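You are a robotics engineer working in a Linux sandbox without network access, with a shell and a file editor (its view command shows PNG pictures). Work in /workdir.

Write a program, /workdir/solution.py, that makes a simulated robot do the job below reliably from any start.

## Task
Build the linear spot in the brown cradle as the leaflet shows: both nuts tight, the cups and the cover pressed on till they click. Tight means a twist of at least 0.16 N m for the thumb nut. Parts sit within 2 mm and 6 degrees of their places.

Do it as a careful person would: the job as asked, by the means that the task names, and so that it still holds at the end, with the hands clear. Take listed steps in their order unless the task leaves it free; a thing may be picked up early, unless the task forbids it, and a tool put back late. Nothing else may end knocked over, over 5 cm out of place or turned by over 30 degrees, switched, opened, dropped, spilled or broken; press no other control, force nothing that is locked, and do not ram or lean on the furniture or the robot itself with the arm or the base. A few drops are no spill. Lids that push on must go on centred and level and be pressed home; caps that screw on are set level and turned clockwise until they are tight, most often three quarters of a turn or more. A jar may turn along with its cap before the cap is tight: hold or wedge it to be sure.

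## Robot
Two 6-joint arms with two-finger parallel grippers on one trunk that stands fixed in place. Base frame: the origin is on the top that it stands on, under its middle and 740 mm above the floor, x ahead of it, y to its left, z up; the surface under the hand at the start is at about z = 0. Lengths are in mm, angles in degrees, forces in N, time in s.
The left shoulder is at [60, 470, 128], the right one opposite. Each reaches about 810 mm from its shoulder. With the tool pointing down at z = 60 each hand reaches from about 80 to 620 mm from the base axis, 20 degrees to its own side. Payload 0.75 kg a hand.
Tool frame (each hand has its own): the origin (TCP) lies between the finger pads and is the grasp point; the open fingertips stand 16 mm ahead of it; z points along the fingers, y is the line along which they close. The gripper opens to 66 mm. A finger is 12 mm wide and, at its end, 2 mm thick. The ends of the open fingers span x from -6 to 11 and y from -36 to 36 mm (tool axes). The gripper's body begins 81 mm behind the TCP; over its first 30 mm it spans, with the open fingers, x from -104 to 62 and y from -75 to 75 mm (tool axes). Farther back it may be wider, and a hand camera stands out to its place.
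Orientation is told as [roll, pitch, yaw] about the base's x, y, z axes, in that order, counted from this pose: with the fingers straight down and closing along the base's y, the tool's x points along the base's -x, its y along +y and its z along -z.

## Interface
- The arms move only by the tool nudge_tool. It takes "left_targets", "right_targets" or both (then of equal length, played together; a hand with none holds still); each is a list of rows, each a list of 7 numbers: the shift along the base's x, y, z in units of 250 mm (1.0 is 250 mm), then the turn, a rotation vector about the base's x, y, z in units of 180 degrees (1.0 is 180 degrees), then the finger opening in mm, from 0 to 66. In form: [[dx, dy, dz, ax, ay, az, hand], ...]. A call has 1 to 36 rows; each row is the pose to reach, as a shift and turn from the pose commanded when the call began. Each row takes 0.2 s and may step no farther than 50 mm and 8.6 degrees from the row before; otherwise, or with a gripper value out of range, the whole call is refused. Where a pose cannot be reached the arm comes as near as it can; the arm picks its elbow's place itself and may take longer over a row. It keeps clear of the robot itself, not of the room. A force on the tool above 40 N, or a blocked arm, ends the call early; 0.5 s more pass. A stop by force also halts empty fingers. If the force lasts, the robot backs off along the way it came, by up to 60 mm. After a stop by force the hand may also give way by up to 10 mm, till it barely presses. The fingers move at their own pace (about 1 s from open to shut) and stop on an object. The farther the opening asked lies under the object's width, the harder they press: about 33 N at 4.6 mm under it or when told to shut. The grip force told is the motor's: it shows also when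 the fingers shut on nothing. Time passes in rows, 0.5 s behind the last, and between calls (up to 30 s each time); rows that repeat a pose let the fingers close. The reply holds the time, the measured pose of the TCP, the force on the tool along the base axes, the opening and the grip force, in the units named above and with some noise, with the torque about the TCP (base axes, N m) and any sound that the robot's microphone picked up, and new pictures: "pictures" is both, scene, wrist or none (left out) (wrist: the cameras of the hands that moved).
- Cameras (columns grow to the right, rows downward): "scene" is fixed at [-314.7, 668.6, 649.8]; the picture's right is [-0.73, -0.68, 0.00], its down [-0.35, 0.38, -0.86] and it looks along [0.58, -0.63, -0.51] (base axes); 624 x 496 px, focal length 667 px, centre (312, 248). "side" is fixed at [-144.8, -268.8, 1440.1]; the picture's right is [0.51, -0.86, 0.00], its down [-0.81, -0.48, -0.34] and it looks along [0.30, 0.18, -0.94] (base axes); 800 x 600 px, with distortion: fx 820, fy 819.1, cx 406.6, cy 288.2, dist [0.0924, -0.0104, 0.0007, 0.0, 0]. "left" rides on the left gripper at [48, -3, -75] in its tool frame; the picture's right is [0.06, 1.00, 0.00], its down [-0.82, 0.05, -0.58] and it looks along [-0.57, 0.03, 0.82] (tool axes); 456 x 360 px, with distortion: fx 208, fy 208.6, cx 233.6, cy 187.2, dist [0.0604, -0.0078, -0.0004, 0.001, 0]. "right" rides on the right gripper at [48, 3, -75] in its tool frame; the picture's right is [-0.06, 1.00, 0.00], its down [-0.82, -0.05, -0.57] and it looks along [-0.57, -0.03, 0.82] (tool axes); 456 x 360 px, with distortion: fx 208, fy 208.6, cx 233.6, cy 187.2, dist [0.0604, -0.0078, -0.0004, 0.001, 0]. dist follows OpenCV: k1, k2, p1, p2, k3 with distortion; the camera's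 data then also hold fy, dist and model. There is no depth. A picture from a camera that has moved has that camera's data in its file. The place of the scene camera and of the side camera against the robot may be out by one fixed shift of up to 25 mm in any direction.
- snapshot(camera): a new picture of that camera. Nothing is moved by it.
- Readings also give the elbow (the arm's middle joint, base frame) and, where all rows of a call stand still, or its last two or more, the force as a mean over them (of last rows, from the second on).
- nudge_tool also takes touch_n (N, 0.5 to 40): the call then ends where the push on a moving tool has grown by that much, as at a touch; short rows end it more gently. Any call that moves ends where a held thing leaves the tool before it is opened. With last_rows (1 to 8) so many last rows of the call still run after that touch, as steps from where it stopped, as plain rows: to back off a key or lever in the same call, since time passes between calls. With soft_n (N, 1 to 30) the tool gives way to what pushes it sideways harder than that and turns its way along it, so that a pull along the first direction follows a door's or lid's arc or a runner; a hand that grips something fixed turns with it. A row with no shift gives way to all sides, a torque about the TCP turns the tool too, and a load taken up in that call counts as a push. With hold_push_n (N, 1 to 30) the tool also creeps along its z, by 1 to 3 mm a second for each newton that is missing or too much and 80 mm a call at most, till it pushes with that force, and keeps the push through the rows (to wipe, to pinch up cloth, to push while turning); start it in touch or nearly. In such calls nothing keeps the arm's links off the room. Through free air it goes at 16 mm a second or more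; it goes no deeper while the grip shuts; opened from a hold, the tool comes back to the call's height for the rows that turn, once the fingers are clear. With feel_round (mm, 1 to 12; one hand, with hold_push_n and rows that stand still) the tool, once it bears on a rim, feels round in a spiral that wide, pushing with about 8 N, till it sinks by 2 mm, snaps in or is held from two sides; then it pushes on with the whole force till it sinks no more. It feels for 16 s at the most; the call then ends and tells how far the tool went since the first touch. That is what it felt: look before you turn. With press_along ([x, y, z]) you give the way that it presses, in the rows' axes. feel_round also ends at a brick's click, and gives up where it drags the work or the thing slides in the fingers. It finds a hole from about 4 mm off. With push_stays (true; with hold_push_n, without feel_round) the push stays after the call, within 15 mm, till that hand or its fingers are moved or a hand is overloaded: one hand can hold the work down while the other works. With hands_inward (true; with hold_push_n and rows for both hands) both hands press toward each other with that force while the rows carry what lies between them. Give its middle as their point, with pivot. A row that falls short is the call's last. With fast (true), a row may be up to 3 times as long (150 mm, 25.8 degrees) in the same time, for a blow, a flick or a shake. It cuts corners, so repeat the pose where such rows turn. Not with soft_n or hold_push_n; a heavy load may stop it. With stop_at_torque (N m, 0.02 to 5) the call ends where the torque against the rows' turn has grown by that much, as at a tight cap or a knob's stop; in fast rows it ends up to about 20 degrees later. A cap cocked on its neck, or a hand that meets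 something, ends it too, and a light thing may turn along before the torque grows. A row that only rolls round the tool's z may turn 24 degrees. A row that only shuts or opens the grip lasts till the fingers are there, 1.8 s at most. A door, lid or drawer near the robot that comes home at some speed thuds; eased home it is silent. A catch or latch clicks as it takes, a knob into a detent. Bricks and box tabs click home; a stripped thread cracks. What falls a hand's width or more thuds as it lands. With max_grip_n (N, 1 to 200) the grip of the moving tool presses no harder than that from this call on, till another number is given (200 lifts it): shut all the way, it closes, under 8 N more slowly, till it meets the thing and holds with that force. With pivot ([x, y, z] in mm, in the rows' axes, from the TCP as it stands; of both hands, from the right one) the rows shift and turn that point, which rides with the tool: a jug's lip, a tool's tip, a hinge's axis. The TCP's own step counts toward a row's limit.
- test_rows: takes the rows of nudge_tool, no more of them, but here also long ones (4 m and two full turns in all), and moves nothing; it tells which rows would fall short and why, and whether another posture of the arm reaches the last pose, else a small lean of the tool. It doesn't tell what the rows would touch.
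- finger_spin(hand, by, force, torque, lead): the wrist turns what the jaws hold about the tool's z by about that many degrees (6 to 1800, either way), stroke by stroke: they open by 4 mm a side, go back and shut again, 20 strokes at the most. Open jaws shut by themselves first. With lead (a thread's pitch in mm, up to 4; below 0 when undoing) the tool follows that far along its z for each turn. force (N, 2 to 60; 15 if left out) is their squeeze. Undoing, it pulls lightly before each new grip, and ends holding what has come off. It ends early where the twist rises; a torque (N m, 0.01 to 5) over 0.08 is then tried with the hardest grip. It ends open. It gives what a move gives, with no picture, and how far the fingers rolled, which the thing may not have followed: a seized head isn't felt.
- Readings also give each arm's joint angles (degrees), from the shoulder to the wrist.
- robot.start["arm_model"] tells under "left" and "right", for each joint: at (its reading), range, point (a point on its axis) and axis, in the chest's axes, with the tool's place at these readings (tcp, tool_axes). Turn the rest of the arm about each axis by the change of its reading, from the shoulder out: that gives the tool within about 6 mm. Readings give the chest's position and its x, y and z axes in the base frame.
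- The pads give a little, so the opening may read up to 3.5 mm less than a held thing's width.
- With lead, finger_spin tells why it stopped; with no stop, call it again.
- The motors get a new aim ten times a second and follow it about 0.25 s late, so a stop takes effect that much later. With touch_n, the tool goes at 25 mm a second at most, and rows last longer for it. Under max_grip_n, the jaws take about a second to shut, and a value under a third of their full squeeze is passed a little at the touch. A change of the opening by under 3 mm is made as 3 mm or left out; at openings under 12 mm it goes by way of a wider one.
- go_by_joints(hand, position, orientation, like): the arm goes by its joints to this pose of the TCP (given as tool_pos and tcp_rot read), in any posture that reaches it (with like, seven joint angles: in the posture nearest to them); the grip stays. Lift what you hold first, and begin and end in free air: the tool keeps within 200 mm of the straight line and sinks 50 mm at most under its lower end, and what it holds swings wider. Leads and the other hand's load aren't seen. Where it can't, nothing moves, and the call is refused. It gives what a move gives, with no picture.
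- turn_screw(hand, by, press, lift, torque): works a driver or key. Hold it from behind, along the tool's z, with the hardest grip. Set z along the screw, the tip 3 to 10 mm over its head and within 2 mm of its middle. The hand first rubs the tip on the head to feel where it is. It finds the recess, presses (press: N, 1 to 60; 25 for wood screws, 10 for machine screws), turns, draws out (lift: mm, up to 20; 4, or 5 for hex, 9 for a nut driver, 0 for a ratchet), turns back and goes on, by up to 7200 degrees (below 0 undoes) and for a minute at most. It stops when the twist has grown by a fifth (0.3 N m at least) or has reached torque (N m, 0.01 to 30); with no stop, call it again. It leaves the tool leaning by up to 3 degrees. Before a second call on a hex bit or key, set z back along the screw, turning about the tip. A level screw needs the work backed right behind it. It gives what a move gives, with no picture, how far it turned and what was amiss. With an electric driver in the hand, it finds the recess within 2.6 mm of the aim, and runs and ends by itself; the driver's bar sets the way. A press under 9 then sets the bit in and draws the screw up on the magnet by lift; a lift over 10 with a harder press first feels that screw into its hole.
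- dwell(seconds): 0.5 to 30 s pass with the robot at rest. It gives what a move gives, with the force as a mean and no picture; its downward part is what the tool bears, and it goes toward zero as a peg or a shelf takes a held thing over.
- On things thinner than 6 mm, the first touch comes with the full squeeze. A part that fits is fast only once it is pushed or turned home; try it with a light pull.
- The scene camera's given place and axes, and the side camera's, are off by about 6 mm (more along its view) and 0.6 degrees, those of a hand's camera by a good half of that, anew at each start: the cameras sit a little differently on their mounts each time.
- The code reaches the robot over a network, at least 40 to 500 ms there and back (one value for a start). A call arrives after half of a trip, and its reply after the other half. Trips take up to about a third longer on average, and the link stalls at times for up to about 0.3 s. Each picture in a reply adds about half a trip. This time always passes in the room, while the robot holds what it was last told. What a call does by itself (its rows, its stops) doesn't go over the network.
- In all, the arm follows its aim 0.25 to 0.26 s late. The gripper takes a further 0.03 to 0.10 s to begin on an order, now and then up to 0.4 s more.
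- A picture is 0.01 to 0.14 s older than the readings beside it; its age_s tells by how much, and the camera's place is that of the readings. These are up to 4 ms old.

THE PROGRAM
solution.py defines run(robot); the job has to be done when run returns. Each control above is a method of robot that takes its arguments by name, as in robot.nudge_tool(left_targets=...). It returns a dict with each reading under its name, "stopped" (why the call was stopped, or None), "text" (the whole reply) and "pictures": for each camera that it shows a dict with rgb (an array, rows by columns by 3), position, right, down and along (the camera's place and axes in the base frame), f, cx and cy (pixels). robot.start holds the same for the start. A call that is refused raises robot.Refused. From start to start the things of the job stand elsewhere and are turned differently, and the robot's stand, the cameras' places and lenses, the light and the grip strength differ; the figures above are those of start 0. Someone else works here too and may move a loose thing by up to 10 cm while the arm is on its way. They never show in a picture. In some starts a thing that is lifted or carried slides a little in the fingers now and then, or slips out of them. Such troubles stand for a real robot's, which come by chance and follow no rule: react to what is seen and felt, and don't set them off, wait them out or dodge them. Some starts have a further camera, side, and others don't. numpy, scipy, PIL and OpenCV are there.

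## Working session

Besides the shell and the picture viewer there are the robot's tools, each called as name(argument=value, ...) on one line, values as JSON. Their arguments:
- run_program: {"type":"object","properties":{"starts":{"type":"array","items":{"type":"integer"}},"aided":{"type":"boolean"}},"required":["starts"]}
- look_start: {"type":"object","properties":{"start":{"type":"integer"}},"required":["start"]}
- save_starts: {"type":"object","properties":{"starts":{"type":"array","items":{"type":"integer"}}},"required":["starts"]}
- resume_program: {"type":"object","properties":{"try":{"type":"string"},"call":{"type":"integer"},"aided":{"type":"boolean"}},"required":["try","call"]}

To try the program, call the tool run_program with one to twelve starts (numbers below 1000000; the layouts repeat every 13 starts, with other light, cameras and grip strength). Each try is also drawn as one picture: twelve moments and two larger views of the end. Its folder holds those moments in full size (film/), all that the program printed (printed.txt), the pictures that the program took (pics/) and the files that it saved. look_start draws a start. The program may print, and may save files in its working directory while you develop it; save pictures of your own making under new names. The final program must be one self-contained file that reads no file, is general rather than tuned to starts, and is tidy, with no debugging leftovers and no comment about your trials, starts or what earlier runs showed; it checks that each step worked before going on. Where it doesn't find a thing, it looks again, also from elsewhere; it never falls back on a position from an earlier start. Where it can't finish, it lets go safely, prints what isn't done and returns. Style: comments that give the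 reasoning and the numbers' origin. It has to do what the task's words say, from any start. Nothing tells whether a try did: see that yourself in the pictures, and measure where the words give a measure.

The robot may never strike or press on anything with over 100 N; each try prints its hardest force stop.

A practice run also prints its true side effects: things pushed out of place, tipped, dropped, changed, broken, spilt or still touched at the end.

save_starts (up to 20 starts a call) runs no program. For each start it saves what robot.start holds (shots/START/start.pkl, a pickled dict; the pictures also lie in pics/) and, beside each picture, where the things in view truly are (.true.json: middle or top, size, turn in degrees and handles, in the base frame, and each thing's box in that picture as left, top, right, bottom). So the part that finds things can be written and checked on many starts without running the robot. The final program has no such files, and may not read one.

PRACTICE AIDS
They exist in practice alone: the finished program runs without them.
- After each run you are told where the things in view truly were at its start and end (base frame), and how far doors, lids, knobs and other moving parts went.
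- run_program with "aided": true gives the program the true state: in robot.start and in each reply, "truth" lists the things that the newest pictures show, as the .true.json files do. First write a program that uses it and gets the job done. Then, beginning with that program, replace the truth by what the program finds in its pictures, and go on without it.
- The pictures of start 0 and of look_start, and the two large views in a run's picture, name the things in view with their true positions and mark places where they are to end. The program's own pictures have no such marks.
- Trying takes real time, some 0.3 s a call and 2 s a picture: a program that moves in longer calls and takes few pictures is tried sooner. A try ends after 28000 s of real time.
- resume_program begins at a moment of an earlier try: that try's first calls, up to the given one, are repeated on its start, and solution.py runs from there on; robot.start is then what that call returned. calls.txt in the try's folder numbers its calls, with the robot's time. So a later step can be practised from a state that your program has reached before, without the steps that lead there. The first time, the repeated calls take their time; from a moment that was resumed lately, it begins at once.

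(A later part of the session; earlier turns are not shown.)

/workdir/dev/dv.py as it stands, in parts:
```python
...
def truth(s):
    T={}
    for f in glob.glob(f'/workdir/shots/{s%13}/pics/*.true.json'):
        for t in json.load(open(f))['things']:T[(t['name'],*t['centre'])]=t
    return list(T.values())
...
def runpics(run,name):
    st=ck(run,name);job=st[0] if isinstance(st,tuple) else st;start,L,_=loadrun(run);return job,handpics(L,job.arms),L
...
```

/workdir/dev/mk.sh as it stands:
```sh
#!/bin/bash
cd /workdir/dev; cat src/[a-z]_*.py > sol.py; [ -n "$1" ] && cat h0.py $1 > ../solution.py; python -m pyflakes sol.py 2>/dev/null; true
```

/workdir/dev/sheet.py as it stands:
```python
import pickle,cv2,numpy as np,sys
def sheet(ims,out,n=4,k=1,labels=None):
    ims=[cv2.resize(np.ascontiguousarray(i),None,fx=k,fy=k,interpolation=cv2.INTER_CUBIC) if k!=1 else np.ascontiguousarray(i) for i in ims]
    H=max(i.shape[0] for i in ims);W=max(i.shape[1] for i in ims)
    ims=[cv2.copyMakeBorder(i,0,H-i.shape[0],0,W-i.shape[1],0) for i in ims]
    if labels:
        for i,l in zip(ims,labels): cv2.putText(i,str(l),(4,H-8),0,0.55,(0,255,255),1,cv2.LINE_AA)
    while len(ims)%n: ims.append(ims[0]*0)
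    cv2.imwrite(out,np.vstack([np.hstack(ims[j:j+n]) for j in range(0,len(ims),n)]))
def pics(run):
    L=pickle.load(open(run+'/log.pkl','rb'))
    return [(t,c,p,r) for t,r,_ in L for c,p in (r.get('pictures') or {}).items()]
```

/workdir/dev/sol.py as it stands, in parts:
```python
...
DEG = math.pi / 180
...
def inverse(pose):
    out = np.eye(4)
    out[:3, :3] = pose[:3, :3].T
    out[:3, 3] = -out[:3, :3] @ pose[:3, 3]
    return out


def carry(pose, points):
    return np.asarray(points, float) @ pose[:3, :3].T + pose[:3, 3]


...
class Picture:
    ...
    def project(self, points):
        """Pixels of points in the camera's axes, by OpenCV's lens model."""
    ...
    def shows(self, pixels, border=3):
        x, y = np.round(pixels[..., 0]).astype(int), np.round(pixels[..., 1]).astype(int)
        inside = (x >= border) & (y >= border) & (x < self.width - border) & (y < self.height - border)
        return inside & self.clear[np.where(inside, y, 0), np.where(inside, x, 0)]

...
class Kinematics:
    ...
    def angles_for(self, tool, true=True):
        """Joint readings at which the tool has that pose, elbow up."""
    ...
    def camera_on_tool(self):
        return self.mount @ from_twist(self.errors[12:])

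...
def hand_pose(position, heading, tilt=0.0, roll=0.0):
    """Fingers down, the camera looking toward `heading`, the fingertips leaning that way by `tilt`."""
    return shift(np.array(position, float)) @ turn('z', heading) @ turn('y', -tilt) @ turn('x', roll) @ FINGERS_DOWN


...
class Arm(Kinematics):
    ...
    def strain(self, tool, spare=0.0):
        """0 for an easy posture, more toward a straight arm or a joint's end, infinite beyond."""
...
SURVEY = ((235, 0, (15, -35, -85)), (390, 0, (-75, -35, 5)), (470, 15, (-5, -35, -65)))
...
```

```bash
cd /workdir/dev; sed -n 270,530p src/i_job.py
```

```text
    def lower_part(self, arm, place, height, force=4.0, sway=SWAY):
        """Lowers the held part toward a height, steering it down to a place. Gives the height reached."""
        reached = arm.lower(place @ inverse(arm.hold), arm.hold[:3, 3], height - place[2, 3], force, sway)
        note('  lowered to', height, self.link.robot.n, gap_of(arm.tool @ arm.hold, place), self.link.reply[arm.side + '_wrist_force'])
        return reached + place[2, 3]

    def thread(self, arm, goal, lookers):
        """Takes the held part through its gates and down. Tells whether it got there."""
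        step = STEPS[arm.held.kind]
        for height in step.gates:
            gate, below = levelled(goal, height), max(height - 5, step.let_go)
            self.line_up(arm, gate, lookers)
            # The cover's last gate is too near its seat to be told from it.
            passed = height - 2 if height > step.seat + 5 else math.inf
            if all(self.lower_part(arm, gate, below, 4.0, sway) > passed for sway in (SWAY, 2 * SWAY)):
                return False
        return below == step.let_go or self.lower_part(arm, goal, step.let_go, 2.0) < step.seat + 10

    def insert(self, arm, goal):
        """Gives the arms whose cameras see the part at its place."""
        top = STEPS[arm.held.kind].gates[0]
        above = levelled(goal, top + HOVER + 12)
        self.travel(arm, above @ inverse(arm.hold))
        self.in_hand(arm, spread(1, 1.5))
        lookers = self.watch(arm, goal, top + HOVER) if is_long(arm.held.kind) else [arm]
        for _ in range(3):
            if self.thread(arm, goal, lookers):
                return lookers
            arm.rise(above[2, 3] - (arm.tool @ arm.hold)[2, 3])
            self.in_hand(arm, spread(1, 1.5))
        raise Trouble('the %s does not go on' % arm.held.kind)

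    def release(self, arm):
        thing = arm.held
        thing.pose, arm.held, arm.load = arm.tool @ arm.hold, None, 0.0
        arm.relax()
        arm.grip(SIZES[thing.kind][1] + 7)
        arm.rise()

    def set_down(self, arm, spot):
        thing = arm.held
        self.travel(arm, shift(0, 0, 15) @ spot @ inverse(arm.hold))
        self.in_hand(arm, spread(1, 1.5))
        arm.go(shift(0, 0, 4) @ spot @ inverse(arm.hold), step=5)
        self.lower_part(arm, spot, spot[2, 3] - 1.5, 2.0, 0.0)
        self.release(arm)
        thing.pose = shift(np.r_[thing.pose[:2, 3] - spot[:2, 3], 0]) @ spot

    # ---- Making fast ----
    def regrip(self, arm, seat, roll):
        """Takes a nut anew, with the wrist rolled back and the fingertips 6 mm over the nut's seat."""
        arm.grip(SIZES['nut'][1] + 9)
        if arm.lost:
            arm.rise()
        tool = hand_pose(carry(seat, (0, 0, 6 + TIP[2])), 0.0)
        tool = tool @ turn('z', roll - arm.angles_for(tool)[5])
        arm.roll(roll, 22 * DEG)
        if np.linalg.norm(arm.tool[:3, 3] - tool[:3, 3]) > 2.0:
            arm.go(shift(0, 0, max(0.0, arm.tool[2, 3] - tool[2, 3] - 15)) @ tool, step=8)
            arm.settle(tool, np.zeros(3), 1.0, 5 * DEG)
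            arm.lower(tool, np.zeros(3))
            arm.relax()
        note('   regrip', self.link.robot.n, arm.tool[:3, 3] - tool[:3, 3])
        if abs(arm.grip(0) - SIZES['nut'][1]) > 3:
            raise Trouble('the nut is not between the fingers')

    def screw_down(self, arm, seat):
        """About six turns of 1 mm. Free, the wrist reads up to 0.13 N m, all of it its own friction.
        The pads slip at 0.3 N m, and would walk off the nut if they went on slipping."""
        for _ in range(18):
            try:
                torque = arm.roll(120 * DEG, 7.5 * DEG, stop_at_torque=0.1)
                note('   stroke', torque, arm.tool[:3, 3] - seat[:3, 3])
            except Trouble:
                self.regrip(arm, seat, 0.0)
                torques = []
                while len(torques) < 8 and max(torques, default=0) < 0.3:
                    torques.append(arm.roll(3 * DEG * (len(torques) + 1), 1.5 * DEG))
                note('   torques', torques)
                if max(torques) > 0.22:
                    arm.relax()
                    arm.grip(SIZES['nut'][1] + 9)
                    return arm.rise()
            else:
                arm.relax()
                self.regrip(arm, seat, -120 * DEG)
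        raise Trouble('the nut does not get tight')

    def upright_over(self, top, headings):
        """A leaning hand would bear on one side only: the arm and pose that stand best on a place."""
        options = [(arm.strain(shift(0, 0, APPROACH) @ tool, 2) + tilt, arm, tool)
                   for arm in self.arms for heading in headings for tilt in (3, 7, 11, 15)
                   for tool in [hand_pose(top, heading, tilt * DEG) @ shift(-TIP)]]
        return min(options, key=lambda option: option[0])[1:]

    def press(self, thing, goal):
        """Both fingertips press till it snaps: on the cover beside its middle hole, and in a cup
        as a wedge, which centres itself 6 mm deep where fingertips on the rim would tip it."""
        if thing.kind == 'cup':
            top, opening, headings, depths = carry(goal, (0, 0, 21)), 11, np.arange(0, 360, 15) * DEG, (3, 10)
        else:
            top, opening, headings, depths = carry(goal, (16, 0, 39.2)), 28, yaw_of(goal) + np.array([0, math.pi]), (-2.5, 3)
        arm, tool = self.upright_over(top, headings)
        self.park(arm.other)
        self.travel(arm, shift(0, 0, APPROACH) @ tool, 66)
        picture, camera = self.check_seat(thing, goal, [arm.look()])[0]
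        tool = picture.pose @ inverse(camera) @ shift(np.r_[thing.pose[:2, 3] - goal[:2, 3], 0]) @ tool
        arm.go(shift(0, 0, 7) @ tool, opening, step=6)
        arm.settle(tool, TIP, 0.5, 5 * DEG)
        snaps, depth = self.link.snaps, -arm.lower(tool, TIP, -9, 3.0)
        note('  touch', arm.side, depth, gap_of(arm.tool, tool), arm.width, math.degrees(math.acos(-tool[2, 2])))
        if depths[0] < depth < depths[1]:
            arm.push(TIP)
        arm.grip(opening - 4)
        arm.rise()
        if self.link.snaps == snaps:
            raise Trouble('the %s did not click' % thing.kind)
        return arm

    def check_seat(self, thing, goal, pictures, proud=0.0):
        """Finds a part at its place, or up to so many mm over it. Elsewhere it counts as loose again."""
        thing.pose = goal
        views = [self.steadied(picture, goal[:3, 3]) for picture in pictures]
        tilts = (0, -2, 2, -5, 5) if is_long(thing.kind) else (0,)
        guesses = [goal @ shift(0, 0, z) @ turn('y', tilt * DEG) for z in (0, 4, 8) for tilt in tilts]
        fit = best_fit(views, thing.shape, guesses, spread(1.5, 1.5), gather(self.room.things(thing)))
        thing.pose = fit.pose
        off = carry(inverse(goal) @ fit.pose, [(end * SIZES[thing.kind][0] / 2, 0, 0) for end in (-1, 0, 1)])
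        note('  seat', thing.kind, gap_of(fit.pose, goal), round(fit.score, 2), round(fit.count))
        if fit.score < 0.45 or np.hypot(*off[1, :2]) > 3.0 or off[:, 2].max() > 3.0 + proud:
            self.pending = None
            if fit.score < 0.6:
                self.lose(thing)
            raise Trouble('the %s is not seated' % thing.kind)
        return views

    # ---- The order of work ----
    def goals(self, kind):
        """The places that are still free for a kind of part."""
        step, base = STEPS[kind], self.cradle
        for thing in self.room.built:
            if thing.kind == 'sink' or (thing.kind == 'carrier' and kind in ('lens', 'cup')):
                base = thing.pose
        goals = [levelled(base, step.seat) @ lying(x, 0, math.pi * (x < 0)) for x in step.places]
        taken = [thing.pose[:2, 3] for thing in self.room.built if thing.kind == kind]
        return [goal for goal in goals if all(np.linalg.norm(goal[:2, 3] - place) > 12 for place in taken)]

    def choose(self, kind):
        """Pairs the loose parts with the free places so that few need a second hand. A part that
        lies on the assembly goes first."""
        things, goals = [thing for thing in self.room.loose if thing.kind == kind], self.goals(kind)
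        things = [thing for thing in things if thing.pose[2, 3] > 20] or things
        rise = STEPS[kind].gates[0] - STEPS[kind].seat + HOVER + 12
        table = self.room.transfers(things, goals, rise)
        costs = np.array([[min(transfer.cost, 40) if transfer else 50 for transfer in row] for row in table])
        row, column = min(zip(*linear_sum_assignment(costs)), key=lambda pair: costs[pair])
        direct = table[row][column]
        return things[row], direct or self.room.detour(things[row], goals[column], rise), direct is not None

    def advance(self, kind):
        """Brings one part to its place and makes it fast, or brings it within the other arm's reach."""
        lookers = None
        if self.pending is None:
            if not any(thing.kind == kind for thing in self.room.loose):
                self.search(kind)
            thing, transfer, direct = self.choose(kind)
            arm = transfer.arm
            note(kind.upper(), self.link.robot.n, round(self.link.reply['t']), arm.side, direct, round(transfer.cost, 1), thing.pose[:3, 3], transfer.goal[:3, 3], 'tilt', round(math.degrees(math.acos(-transfer.grasp[2, 2]))), transfer.gap)
            self.take(thing, transfer)
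            if not direct:
                return self.set_down(arm, transfer.goal)
            lookers = self.insert(arm, transfer.goal)
            self.pending = thing, transfer.goal, arm
            if kind == 'nut':
                arm.held, arm.load = None, 0.0
            else:
                self.release(arm)
        thing, goal, arm = self.pending
        thing.pose = goal
        if kind == 'nut':
            if lookers is None:
                self.travel(arm, hand_pose(carry(goal, (0, 0, 40 + TIP[2])), arm.polar(goal)[0]), 66)
                self.check_seat(thing, goal, [arm.look()], 7.0)
                self.regrip(arm, goal, -120 * DEG)
            self.screw_down(arm, goal)
        elif kind in ('cup', 'cover'):
            lookers = [self.press(thing, goal)]
        lookers = lookers or [arm]
        lookers[-1].grip(66)
        pictures = [looker.look() for looker in lookers]
        self.check_seat(thing, goal, pictures)
        self.pending, thing.pose = None, levelled(thing.pose, goal[2, 3])
        self.room.loose.remove(thing)
        self.room.built.append(thing)
        self.follow_stack(pictures, goal[:3, 3])
        note('  sink at', gap_of(self.room.built[0].pose, self.cradle)[[0, 1, 5]])

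    def recover(self):
        """Leaves both hands empty and clear of the work. A part that is still held goes back to
        where it lay, or to a free place if that was on the assembly."""
        for arm in self.arms:
            thing = arm.held
            if thing is not None and arm.holds():
                try:
                    arm.rise()
                    self.set_down(arm, self.source if self.source[2, 3] < 20 else self.room.free_spots(thing)[0])
                except Trouble:
                    self.put_down(arm)
            if arm.held is not None:
                thing.pose, arm.held, arm.load = arm.tool @ arm.hold, None, 0.0
                self.lose(thing)
            if arm.tool[2, 3] < 110:
                arm.grip(arm.width + 8)
                arm.rise()

    def put_down(self, arm):
        """Lowers whatever is between the fingers till it meets the table, over the nearest free place."""
        if arm.holds():
            spot = min(self.room.free_spots(arm.held), key=lambda spot: np.linalg.norm(spot[:2, 3] - arm.tool[:2, 3]))
            tool = shift(spot[:3, 3] - (arm.tool @ arm.hold)[:3, 3]) @ arm.tool
            self.travel(arm, shift(0, 0, 20) @ tool)
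            arm.lower(tool, TIP, -3, 3.0, 0.0)
            arm.relax()

    def build(self):
        self.survey()
        for kind in STEPS:
            self.finish(kind)

    def finish(self, kind):
        """Each part may need a second hand and a second try, and a few more are spare."""
        for _ in range(3 * len(STEPS[kind].places) + 5):
            try:
                self.advance(kind)
            except Trouble as trouble:
                note('TROUBLE', self.link.robot.n, trouble)
                self.recover()
            if not self.goals(kind):
                return
        raise Trouble('the %s could not be fitted' % kind)


def run(robot):
    job = Job(robot)
    try:
        job.build()
    except Trouble as trouble:
        missing = [kind for kind in STEPS if not job.room.fixed or job.goals(kind)]
        print('Stopped: %s. Not done: %s.' % (trouble, ', '.join(missing)))
    for arm in job.arms:
        job.park(arm)
```

```bash
cd /workdir/dev; cat dv.py rec.py last.py; ls ../runs | tail -8; ls ../runs/039*/ | head -60; df -h /workdir | tail -1; du -sh ../runs
```

```text
import sys,os,pickle,glob
HERE=os.path.dirname(os.path.abspath(__file__))
PIXEL_MIDDLE=0.5
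os.system(HERE+'/mk.sh')
from sol import *
import rec
from sheet import sheet,pics
import lib0
def draw(pic,seen,shape,k=3,crop=None,cover=None,gamma=1,im=None):
    if im is None: im=cv2.resize((255*(pic.rgb[:,:,::-1]/255)**gamma).astype(np.uint8),None,fx=k,fy=k,interpolation=cv2.INTER_CUBIC)
    m=Marks(pic,seen,shape,cover)
    if len(m.points):
        m.search(3);gap,tr=m.match(seen,.7)
        for p,g,t in zip(m.pixels,gap,tr):
            cv2.circle(im,tuple(np.round(((p+.5)*k-.5)*8).astype(int)),9,(0,255,0) if (abs(g)<.9 and t>.03) else (255,0,255),-1,cv2.LINE_AA,3)
    if crop and len(m.points):
        lo=np.maximum(((m.pixels.min(0)-crop)*k).astype(int),0);hi=((m.pixels.max(0)+crop)*k).astype(int)
        im=im[lo[1]:hi[1],lo[0]:hi[0]]
    return im
def shapefit(make,par,free,obs,its=4,reach=(4,2.5,1.5,1.5),doubt=spread(30,10),tie=None,verbose=True):
    """obs: list of [pic, seen]; fits params 'free' and a pose per picture."""
    par=dict(par)
    for rc in reach:
        sh=make(**par);n=len(free);H=np.eye(n)*1e-2;g=np.zeros(n);tot=0;ss=0
        alt=[make(**{**par,k:par[k]+1e-4}) for k in free]
        for o in obs:
            pic=o[0];d=o[2] if len(o)>2 else doubt
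            f=Fit([(pic,np.eye(4))],sh,o[1],d,(rc,));seen=f.pose
            if len(o)<=2:o[1]=seen
            m=Marks(pic,seen,sh)
            if len(m.points)<10: continue
            m.search(rc+1);gap,tr=m.match(seen,max(.6,rc*.5));A=m.slopes(seen);w=tr*m.weights/.25
            eye=inverse(seen)[:3,3];B=np.zeros((len(gap),n));P0=sh.facing(eye)[0]
            for j,s2 in enumerate(alt):
                P1=s2.facing(eye)[0]
                if P1.shape==P0.shape:B[:,j]=(np.clip((P1-P0)[m.index]/1e-4,-5,5)*A[:,:3]).sum(1)
            AW=A.T*w;pr=np.linalg.inv(d);S=np.linalg.inv(AW@A+pr);C=AW@B
            ga=AW@gap-(pr@to_twist(inverse(o[1])@seen))
            H+=(B.T*w)@B-C.T@S@C;g+=(B.T*w)@gap-C.T@S@ga;tot+=w.sum();ss+=w@gap**2
        dx=np.linalg.solve(H,g)
        for k,d in zip(free,dx):par[k]+=d
    sd=np.sqrt(np.diag(np.linalg.inv(H)))
    if verbose:print('rms %.3f'%np.sqrt(ss/tot),' '.join('%s=%.2f(%.2f)'%(k,par[k],s) for k,s in zip(free,sd)))
    return par
def ortho(pic,seen,x0,x1,y0,y1,z,k):
    gx,gy=np.meshgrid(x0+(np.arange(int((x1-x0)*k))+.5)/k,y1-(np.arange(int((y1-y0)*k))+.5)/k)
    L=carry(seen,np.dstack([gx,gy,gx*0+z]));px=pic.project(L)
    return pic.sample(px),pic.shows(px),L
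def grid(im,x0,y1,k,step=10):
    im=np.ascontiguousarray(im)
    for x in np.arange(np.ceil(x0/step)*step,x0+im.shape[1]/k,step):
        u=int((x-x0)*k);cv2.line(im,(u,0),(u,8),(0,255,255));cv2.putText(im,'%g'%x,(u-8,20),0,.35,(0,255,255))
    for y in np.arange(np.floor(y1/step)*step,y1-im.shape[0]/k,-step):
        v=int((y1-y)*k);cv2.line(im,(0,v),(8,v),(0,255,255));cv2.putText(im,'%g'%y,(10,v+4),0,.35,(0,255,255))
    return im
np.set_printoptions(suppress=True,linewidth=170,precision=2)
class Fake:
    def __init__(s,start):s.start=start
def loadrun(run):
    start,L,*base=pickle.load(open(sorted(glob.glob(f'/workdir/runs/{run}*'))[0]+'/log.pkl','rb'))
    L=[('','',{},{},0)]*(base[0] if base else 0)+L
    A=[Arm(Link(Fake(start)),h) for h in('left','right')];A[0].other,A[1].other=A[::-1]
    return start,L,A
def handpics(L,arms,tags=None):
    V=[]
    for i,(t,n,kw,r,dt) in enumerate(L):
        if tags is None or t in tags or t.split(' ')[0] in tags:
            for a in arms:
                if a.side in (r.get('pictures') or {}) and a.side+'_joint angles' in r:p=HandPicture(a,r);p.tag=t;p.call=i+1;V.append(p)
    return V
def bgr(p,g=1):return (255*(p.rgb[...,::-1]/255)**g).astype(np.uint8)
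class Dummy:
    start={};Refused=Exception
def ck(run,name):return rec.restore(Dummy(),run,name)[1]
import json
NAMES={'heat sink':'sink','copper bar':'bar','led strip':'strip','lens carrier':'carrier','spring clip':'clip','cell lens':'lens','thumb nut':'nut','glare cup':'cup'}
def topose(t):
    k=NAMES.get(t['name'],'cover');P=lying(*t['centre'][:2],t['yaw']*DEG,t['foot_top_z'][0]);return k,P
def truth(s):
    T={}
    for f in glob.glob(f'/workdir/shots/{s%13}/pics/*.true.json'):
        for t in json.load(open(f))['things']:T[(t['name'],*t['centre'])]=t
    return list(T.values())
def survey(s,cals=None):
    start,L,arms=loadrun(f'010_start{s}');E,C=(cals or pickle.load(open(HERE+'/cal12.pkl','rb')))[s]
    for a,e in zip(arms,E):a.errors=e.copy()
    V=handpics(L,arms)
    for a in arms:a.table_colour=np.median([np.median(p.rgb[p.clear],0) for p in V if p.arm is a and p.tag=='survey'],0)
    return arms,C,V
def runpics(run,name):
    st=ck(run,name);job=st[0] if isinstance(st,tuple) else st;start,L,_=loadrun(run);return job,handpics(L,job.arms),L
def zoom(p,P,shape,r=70,k=5,at=(0,0,0),cover=None,g=.7,marks=True):
    seen=inverse(p.pose)@P;c=p.project(carry(seen,at));im=draw(p,seen,shape,k,cover=cover,gamma=g) if marks else cv2.resize(bgr(p,g),None,fx=k,fy=k,interpolation=cv2.INTER_CUBIC)
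    return cv2.getRectSubPix(im,(2*r*k,int(1.5*r*k)),tuple(map(float,(c+.5)*k)))
import pickle, time as _time, glob, numpy as np, traceback, io
np.set_printoptions(suppress=True, precision=2, linewidth=170, legacy="1.25")
class Rec:
    """Wraps the robot: logs every call, saves checkpoints."""
    def __init__(s, robot, base=0):
        s._r = robot; s.start = robot.start; s.Refused = robot.Refused; s.log = []; s.tag = ''; s.base = base; s.first = dict(robot.start)
    def __getattr__(s, name):
        if name.startswith('_'): raise AttributeError(name)
        f = getattr(s._r, name)
        def call(**kw):
            t = _time.time()
            try: rep = f(**kw)
            except s.Refused as e:
                print('REFUSED', s.n, name, e); raise
            s.log.append((s.tag, name, kw, dict(rep), _time.time() - t))
            if rep.get('stopped'): print('STOP', s.n, s.tag, rep['stopped'])
            odd = {k: v for k, v in rep.items() if k not in s.first and k not in ('stopped', 'pictures', 'text') and 'allow a turn' not in k and 'mean force' not in k}
            if odd: print('  #', s.n, odd)
            return rep
        return call
    @property
    def n(s): return s.base + len(s.log)
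    def save(s): pickle.dump((s.first, s.log, s.base), open('log.pkl', 'wb'))
    def keep(s, name, state):
        class P(pickle.Pickler):
            def persistent_id(self, o): return 'robot' if o is s else None
        with open(f'ck_{name}.pkl', 'wb') as f: P(f).dump((s.n, s.first, state))
        print('CHECKPOINT', name, s.n)
def restore(robot, run, name):
    R = Rec(robot)
    class U(pickle.Unpickler):
        def persistent_load(self, p): return R
    R.base, R.first, state = U(open(sorted(glob.glob(f'/workdir/runs/{run}*'))[0] + f'/ck_{name}.pkl', 'rb')).load()
    return R, state
from dv import *
run=sys.argv[1] if len(sys.argv)>1 and sys.argv[1]!='-' else os.path.basename(sorted(glob.glob('/workdir/runs/*'))[-1])
print(run);print(open(sorted(glob.glob(f'/workdir/runs/{run}*'))[0]+'/out.txt').read()[-int(os.environ.get("N",7000)):])
start,L,arms=loadrun(run);V=handpics(L,arms)
if len(sys.argv)>2:V=eval('V['+sys.argv[2]+']') if ':' in sys.argv[2] else [p for p in V if p.call in eval(sys.argv[2])]
if V:sheet([bgr(p,.75)[:300] for p in V[-20:]],'v/a.png',4 if len(V)>4 else 2,1 if len(V)>4 else 2,[f'{p.call} {p.tag}' for p in V[-20:]])
033_start0
034_start0
035_start0
036_start0
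037_start0
038_start0
039_start15
039_start20
../runs/039_start15/:
__pycache__
calls.txt
ck_132.pkl
ck_179.pkl
ck_197.pkl
ck_257.pkl
ck_303.pkl
ck_406.pkl
ck_433.pkl
ck_82.pkl
ck_end.pkl
film
film.png
log.pkl
out.txt
pics
printed.txt
sol.py
solution.py

../runs/039_start20/:
__pycache__
calls.txt
ck_104.pkl
ck_159.pkl
ck_210.pkl
ck_258.pkl
ck_305.pkl
ck_349.pkl
ck_354.pkl
ck_468.pkl
ck_82.pkl
ck_end.pkl
film
film.png
log.pkl
out.txt
pics
printed.txt
sol.py
solution.py
/dev/vda        252G  4.6G   77G   6% /
2.9G	../runs
```

```bash
cd /workdir/dev; cat > t9.py <<'E'
from dv import *
import sol
job,V,L=runpics('039_start20','82')
arms=job.arms
def cover(SURVEY):
    gx,gy=np.meshgrid(np.arange(-40,660,5.),np.arange(-660,660,5.),indexing='ij');P=np.dstack([gx,gy,gx*0+10])
    n=np.zeros(gx.shape);best=np.full(gx.shape,999.)
    for arm in arms:
        p=[v for v in V if v.arm is arm][0]
        for radius,tilt,az in SURVEY:
            for a in np.array(az)*DEG*arm.sign:
                place=arm.shoulder[:2]+radius*np.array([math.cos(a),math.sin(a)])
                tool=hand_pose((*place,200),a,tilt*DEG)
                st=arm.strain(tool)
                if arm.sign>0:print(radius,tilt,round(a/DEG),round(st,2),np.round(arm.angles_for(tool)/DEG))
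                cam=tool@arm.camera_on_tool();loc=carry(inverse(cam),P);s=p.shows(p.project(loc),10);d=np.linalg.norm(loc,axis=2)
                n+=s&(d<400);best=np.minimum(best,np.where(s,d,999))
    im=cv2.applyColorMap(np.clip(n*40,0,255).astype(np.uint8),cv2.COLORMAP_JET)
    im=cv2.resize(im,None,fx=3,fy=3,interpolation=cv2.INTER_NEAREST)
    for s in range(13):
        for t in truth(s):
            x,y=t['centre'][:2];cv2.circle(im,(int((y+660)*.6),int((x+40)*.6)),2,(255,255,255),-1)
    for y in(-470,470):cv2.circle(im,(int((y+660)*.6),int((100)*.6)),60,(0,0,0),1)
    return im[::-1,::-1]
a=cover(SURVEY)
b=cover(((235,-22,(-100,-55,-10)),(260, 0, (15, -35, -85)), (390, 0, (-75, -35, 5)), (470, 15, (-5, -35, -65))))
cv2.imwrite('v/a.png',np.vstack([a,b]))
ds=[]
for s in range(13):
    for t in truth(s):
        c=np.array(t['centre'][:2]);ds.append((round(min(np.linalg.norm(c-(60,y)) for y in(-470,470))),s,t['name'],*c))
print(sorted(ds)[:12])
E
python t9.py
```

```text
235 0 15 0.0 [ 15. -24. 119.   1.  83.  -2.]
235 0 -35 0.0 [-36. -24. 119.   1.  83.  -2.]
235 0 -85 0.0 [-86. -23. 119.   1.  83.  -2.]
390 0 -75 0.0 [-76.   6.  89.   1.  84.  -2.]
390 0 -35 0.0 [-36.   5.  89.   1.  84.  -2.]
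390 0 5 0.0 [ 5.  5. 89.  1. 85. -2.]
470 15 -5 0.0 [-5. 11. 82.  1. 70. -2.]
470 15 -35 0.0 [-36.  11.  82.   2.  70.  -2.]
470 15 -65 0.0 [-66.  11.  83.   2.  70.  -2.]
235 -22 -100 0.0 [-101.   -9.  109.    1.  101.   -2.]
235 -22 -55 0.0 [-56.  -9. 109.   1. 101.  -2.]
235 -22 -10 0.0 [-10.  -9. 109.   1. 101.  -2.]
260 0 15 0.0 [ 15. -19. 115.   1.  82.  -2.]
260 0 -35 0.0 [-36. -19. 115.   1.  82.  -2.]
260 0 -85 0.0 [-86. -19. 115.   1.  82.  -2.]
390 0 -75 0.0 [-76.   6.  89.   1.  84.  -2.]
390 0 -35 0.0 [-36.   5.  89.   1.  84.  -2.]
390 0 5 0.0 [ 5.  5. 89.  1. 85. -2.]
470 15 -5 0.0 [-5. 11. 82.  1. 70. -2.]
470 15 -35 0.0 [-36.  11.  82.   2.  70.  -2.]
470 15 -65 0.0 [-66.  11.  83.   2.  70.  -2.]
[(149, 5, 'glare cup', 197.0, -412.0), (157, 1, 'glare cup', 180.0, -369.0), (157, 12, 'heat sink', 215.0, 444.0), (158, 7, 'cell lens', 141.0, -334.0), (164, 11, 'thumb nut', 152.0, 334.0), (167, 9, 'heat sink', 224.0, 439.0), (169, 2, 'cell lens', 191.0, -363.0), (169, 11, 'spring clip', 202.0, -378.0), (176, 12, 'spring clip', 197.0, -359.0), (186, 8, 'glare cup', 117.0, -293.0), (189, 3, 'heat sink', 218.0, 367.0), (194, 3, 'glare cup', 209.0, -345.0)]
```

View /workdir/dev/v/a.png

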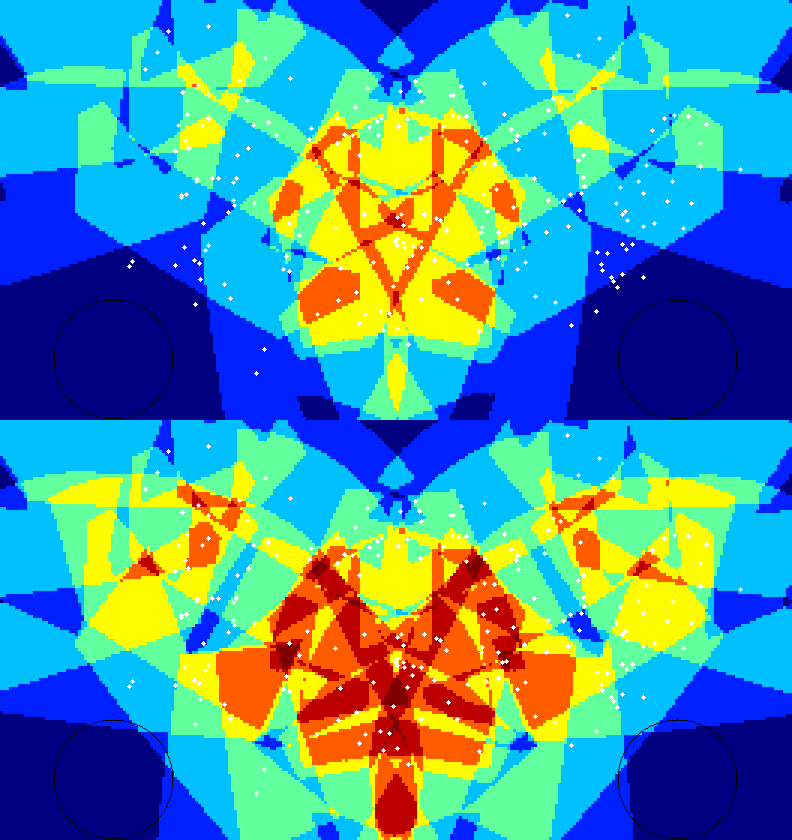

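```bash
cd /workdir/dev; sed -i 's/^a=cover.*/a=cover(((165,-25,(-100,-60,-20,20)),(260, 0, (15, -35, -85)), (390, 0, (-75, -35, 5)), (470, 15, (-5, -35, -65))))/; s/^b=cover.*/b=cover(((150,-15,(-100,-60,-20,20)),(250, 0, (15, -35, -85)), (390, 0, (-75, -35, 5)), (470, 15, (-5, -35, -65))))/' t9.py; python t9.py | grep -v "^[2-4]"
```

```text
165 -25 -100 0.0 [-101.  -20.  120.    1.  104.   -2.]
165 -25 -60 0.0 [-61. -20. 120.   1. 104.  -2.]
165 -25 -20 0.0 [-21. -21. 120.   1. 104.  -2.]
165 -25 20 0.0 [ 20. -21. 120.   1. 104.  -2.]
150 -15 -100 0.0 [-101.  -30.  125.    1.   99.   -3.]
150 -15 -60 0.0 [-61. -30. 125.   1.  99.  -2.]
150 -15 -20 0.0 [-21. -30. 125.   1.  99.  -2.]
150 -15 20 0.0 [ 20. -30. 125.   1.  99.  -2.]
[(149, 5, 'glare cup', 197.0, -412.0), (157, 1, 'glare cup', 180.0, -369.0), (157, 12, 'heat sink', 215.0, 444.0), (158, 7, 'cell lens', 141.0, -334.0), (164, 11, 'thumb nut', 152.0, 334.0), (167, 9, 'heat sink', 224.0, 439.0), (169, 2, 'cell lens', 191.0, -363.0), (169, 11, 'spring clip', 202.0, -378.0), (176, 12, 'spring clip', 197.0, -359.0), (186, 8, 'glare cup', 117.0, -293.0), (189, 3, 'heat sink', 218.0, 367.0), (194, 3, 'glare cup', 209.0, -345.0)]
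```

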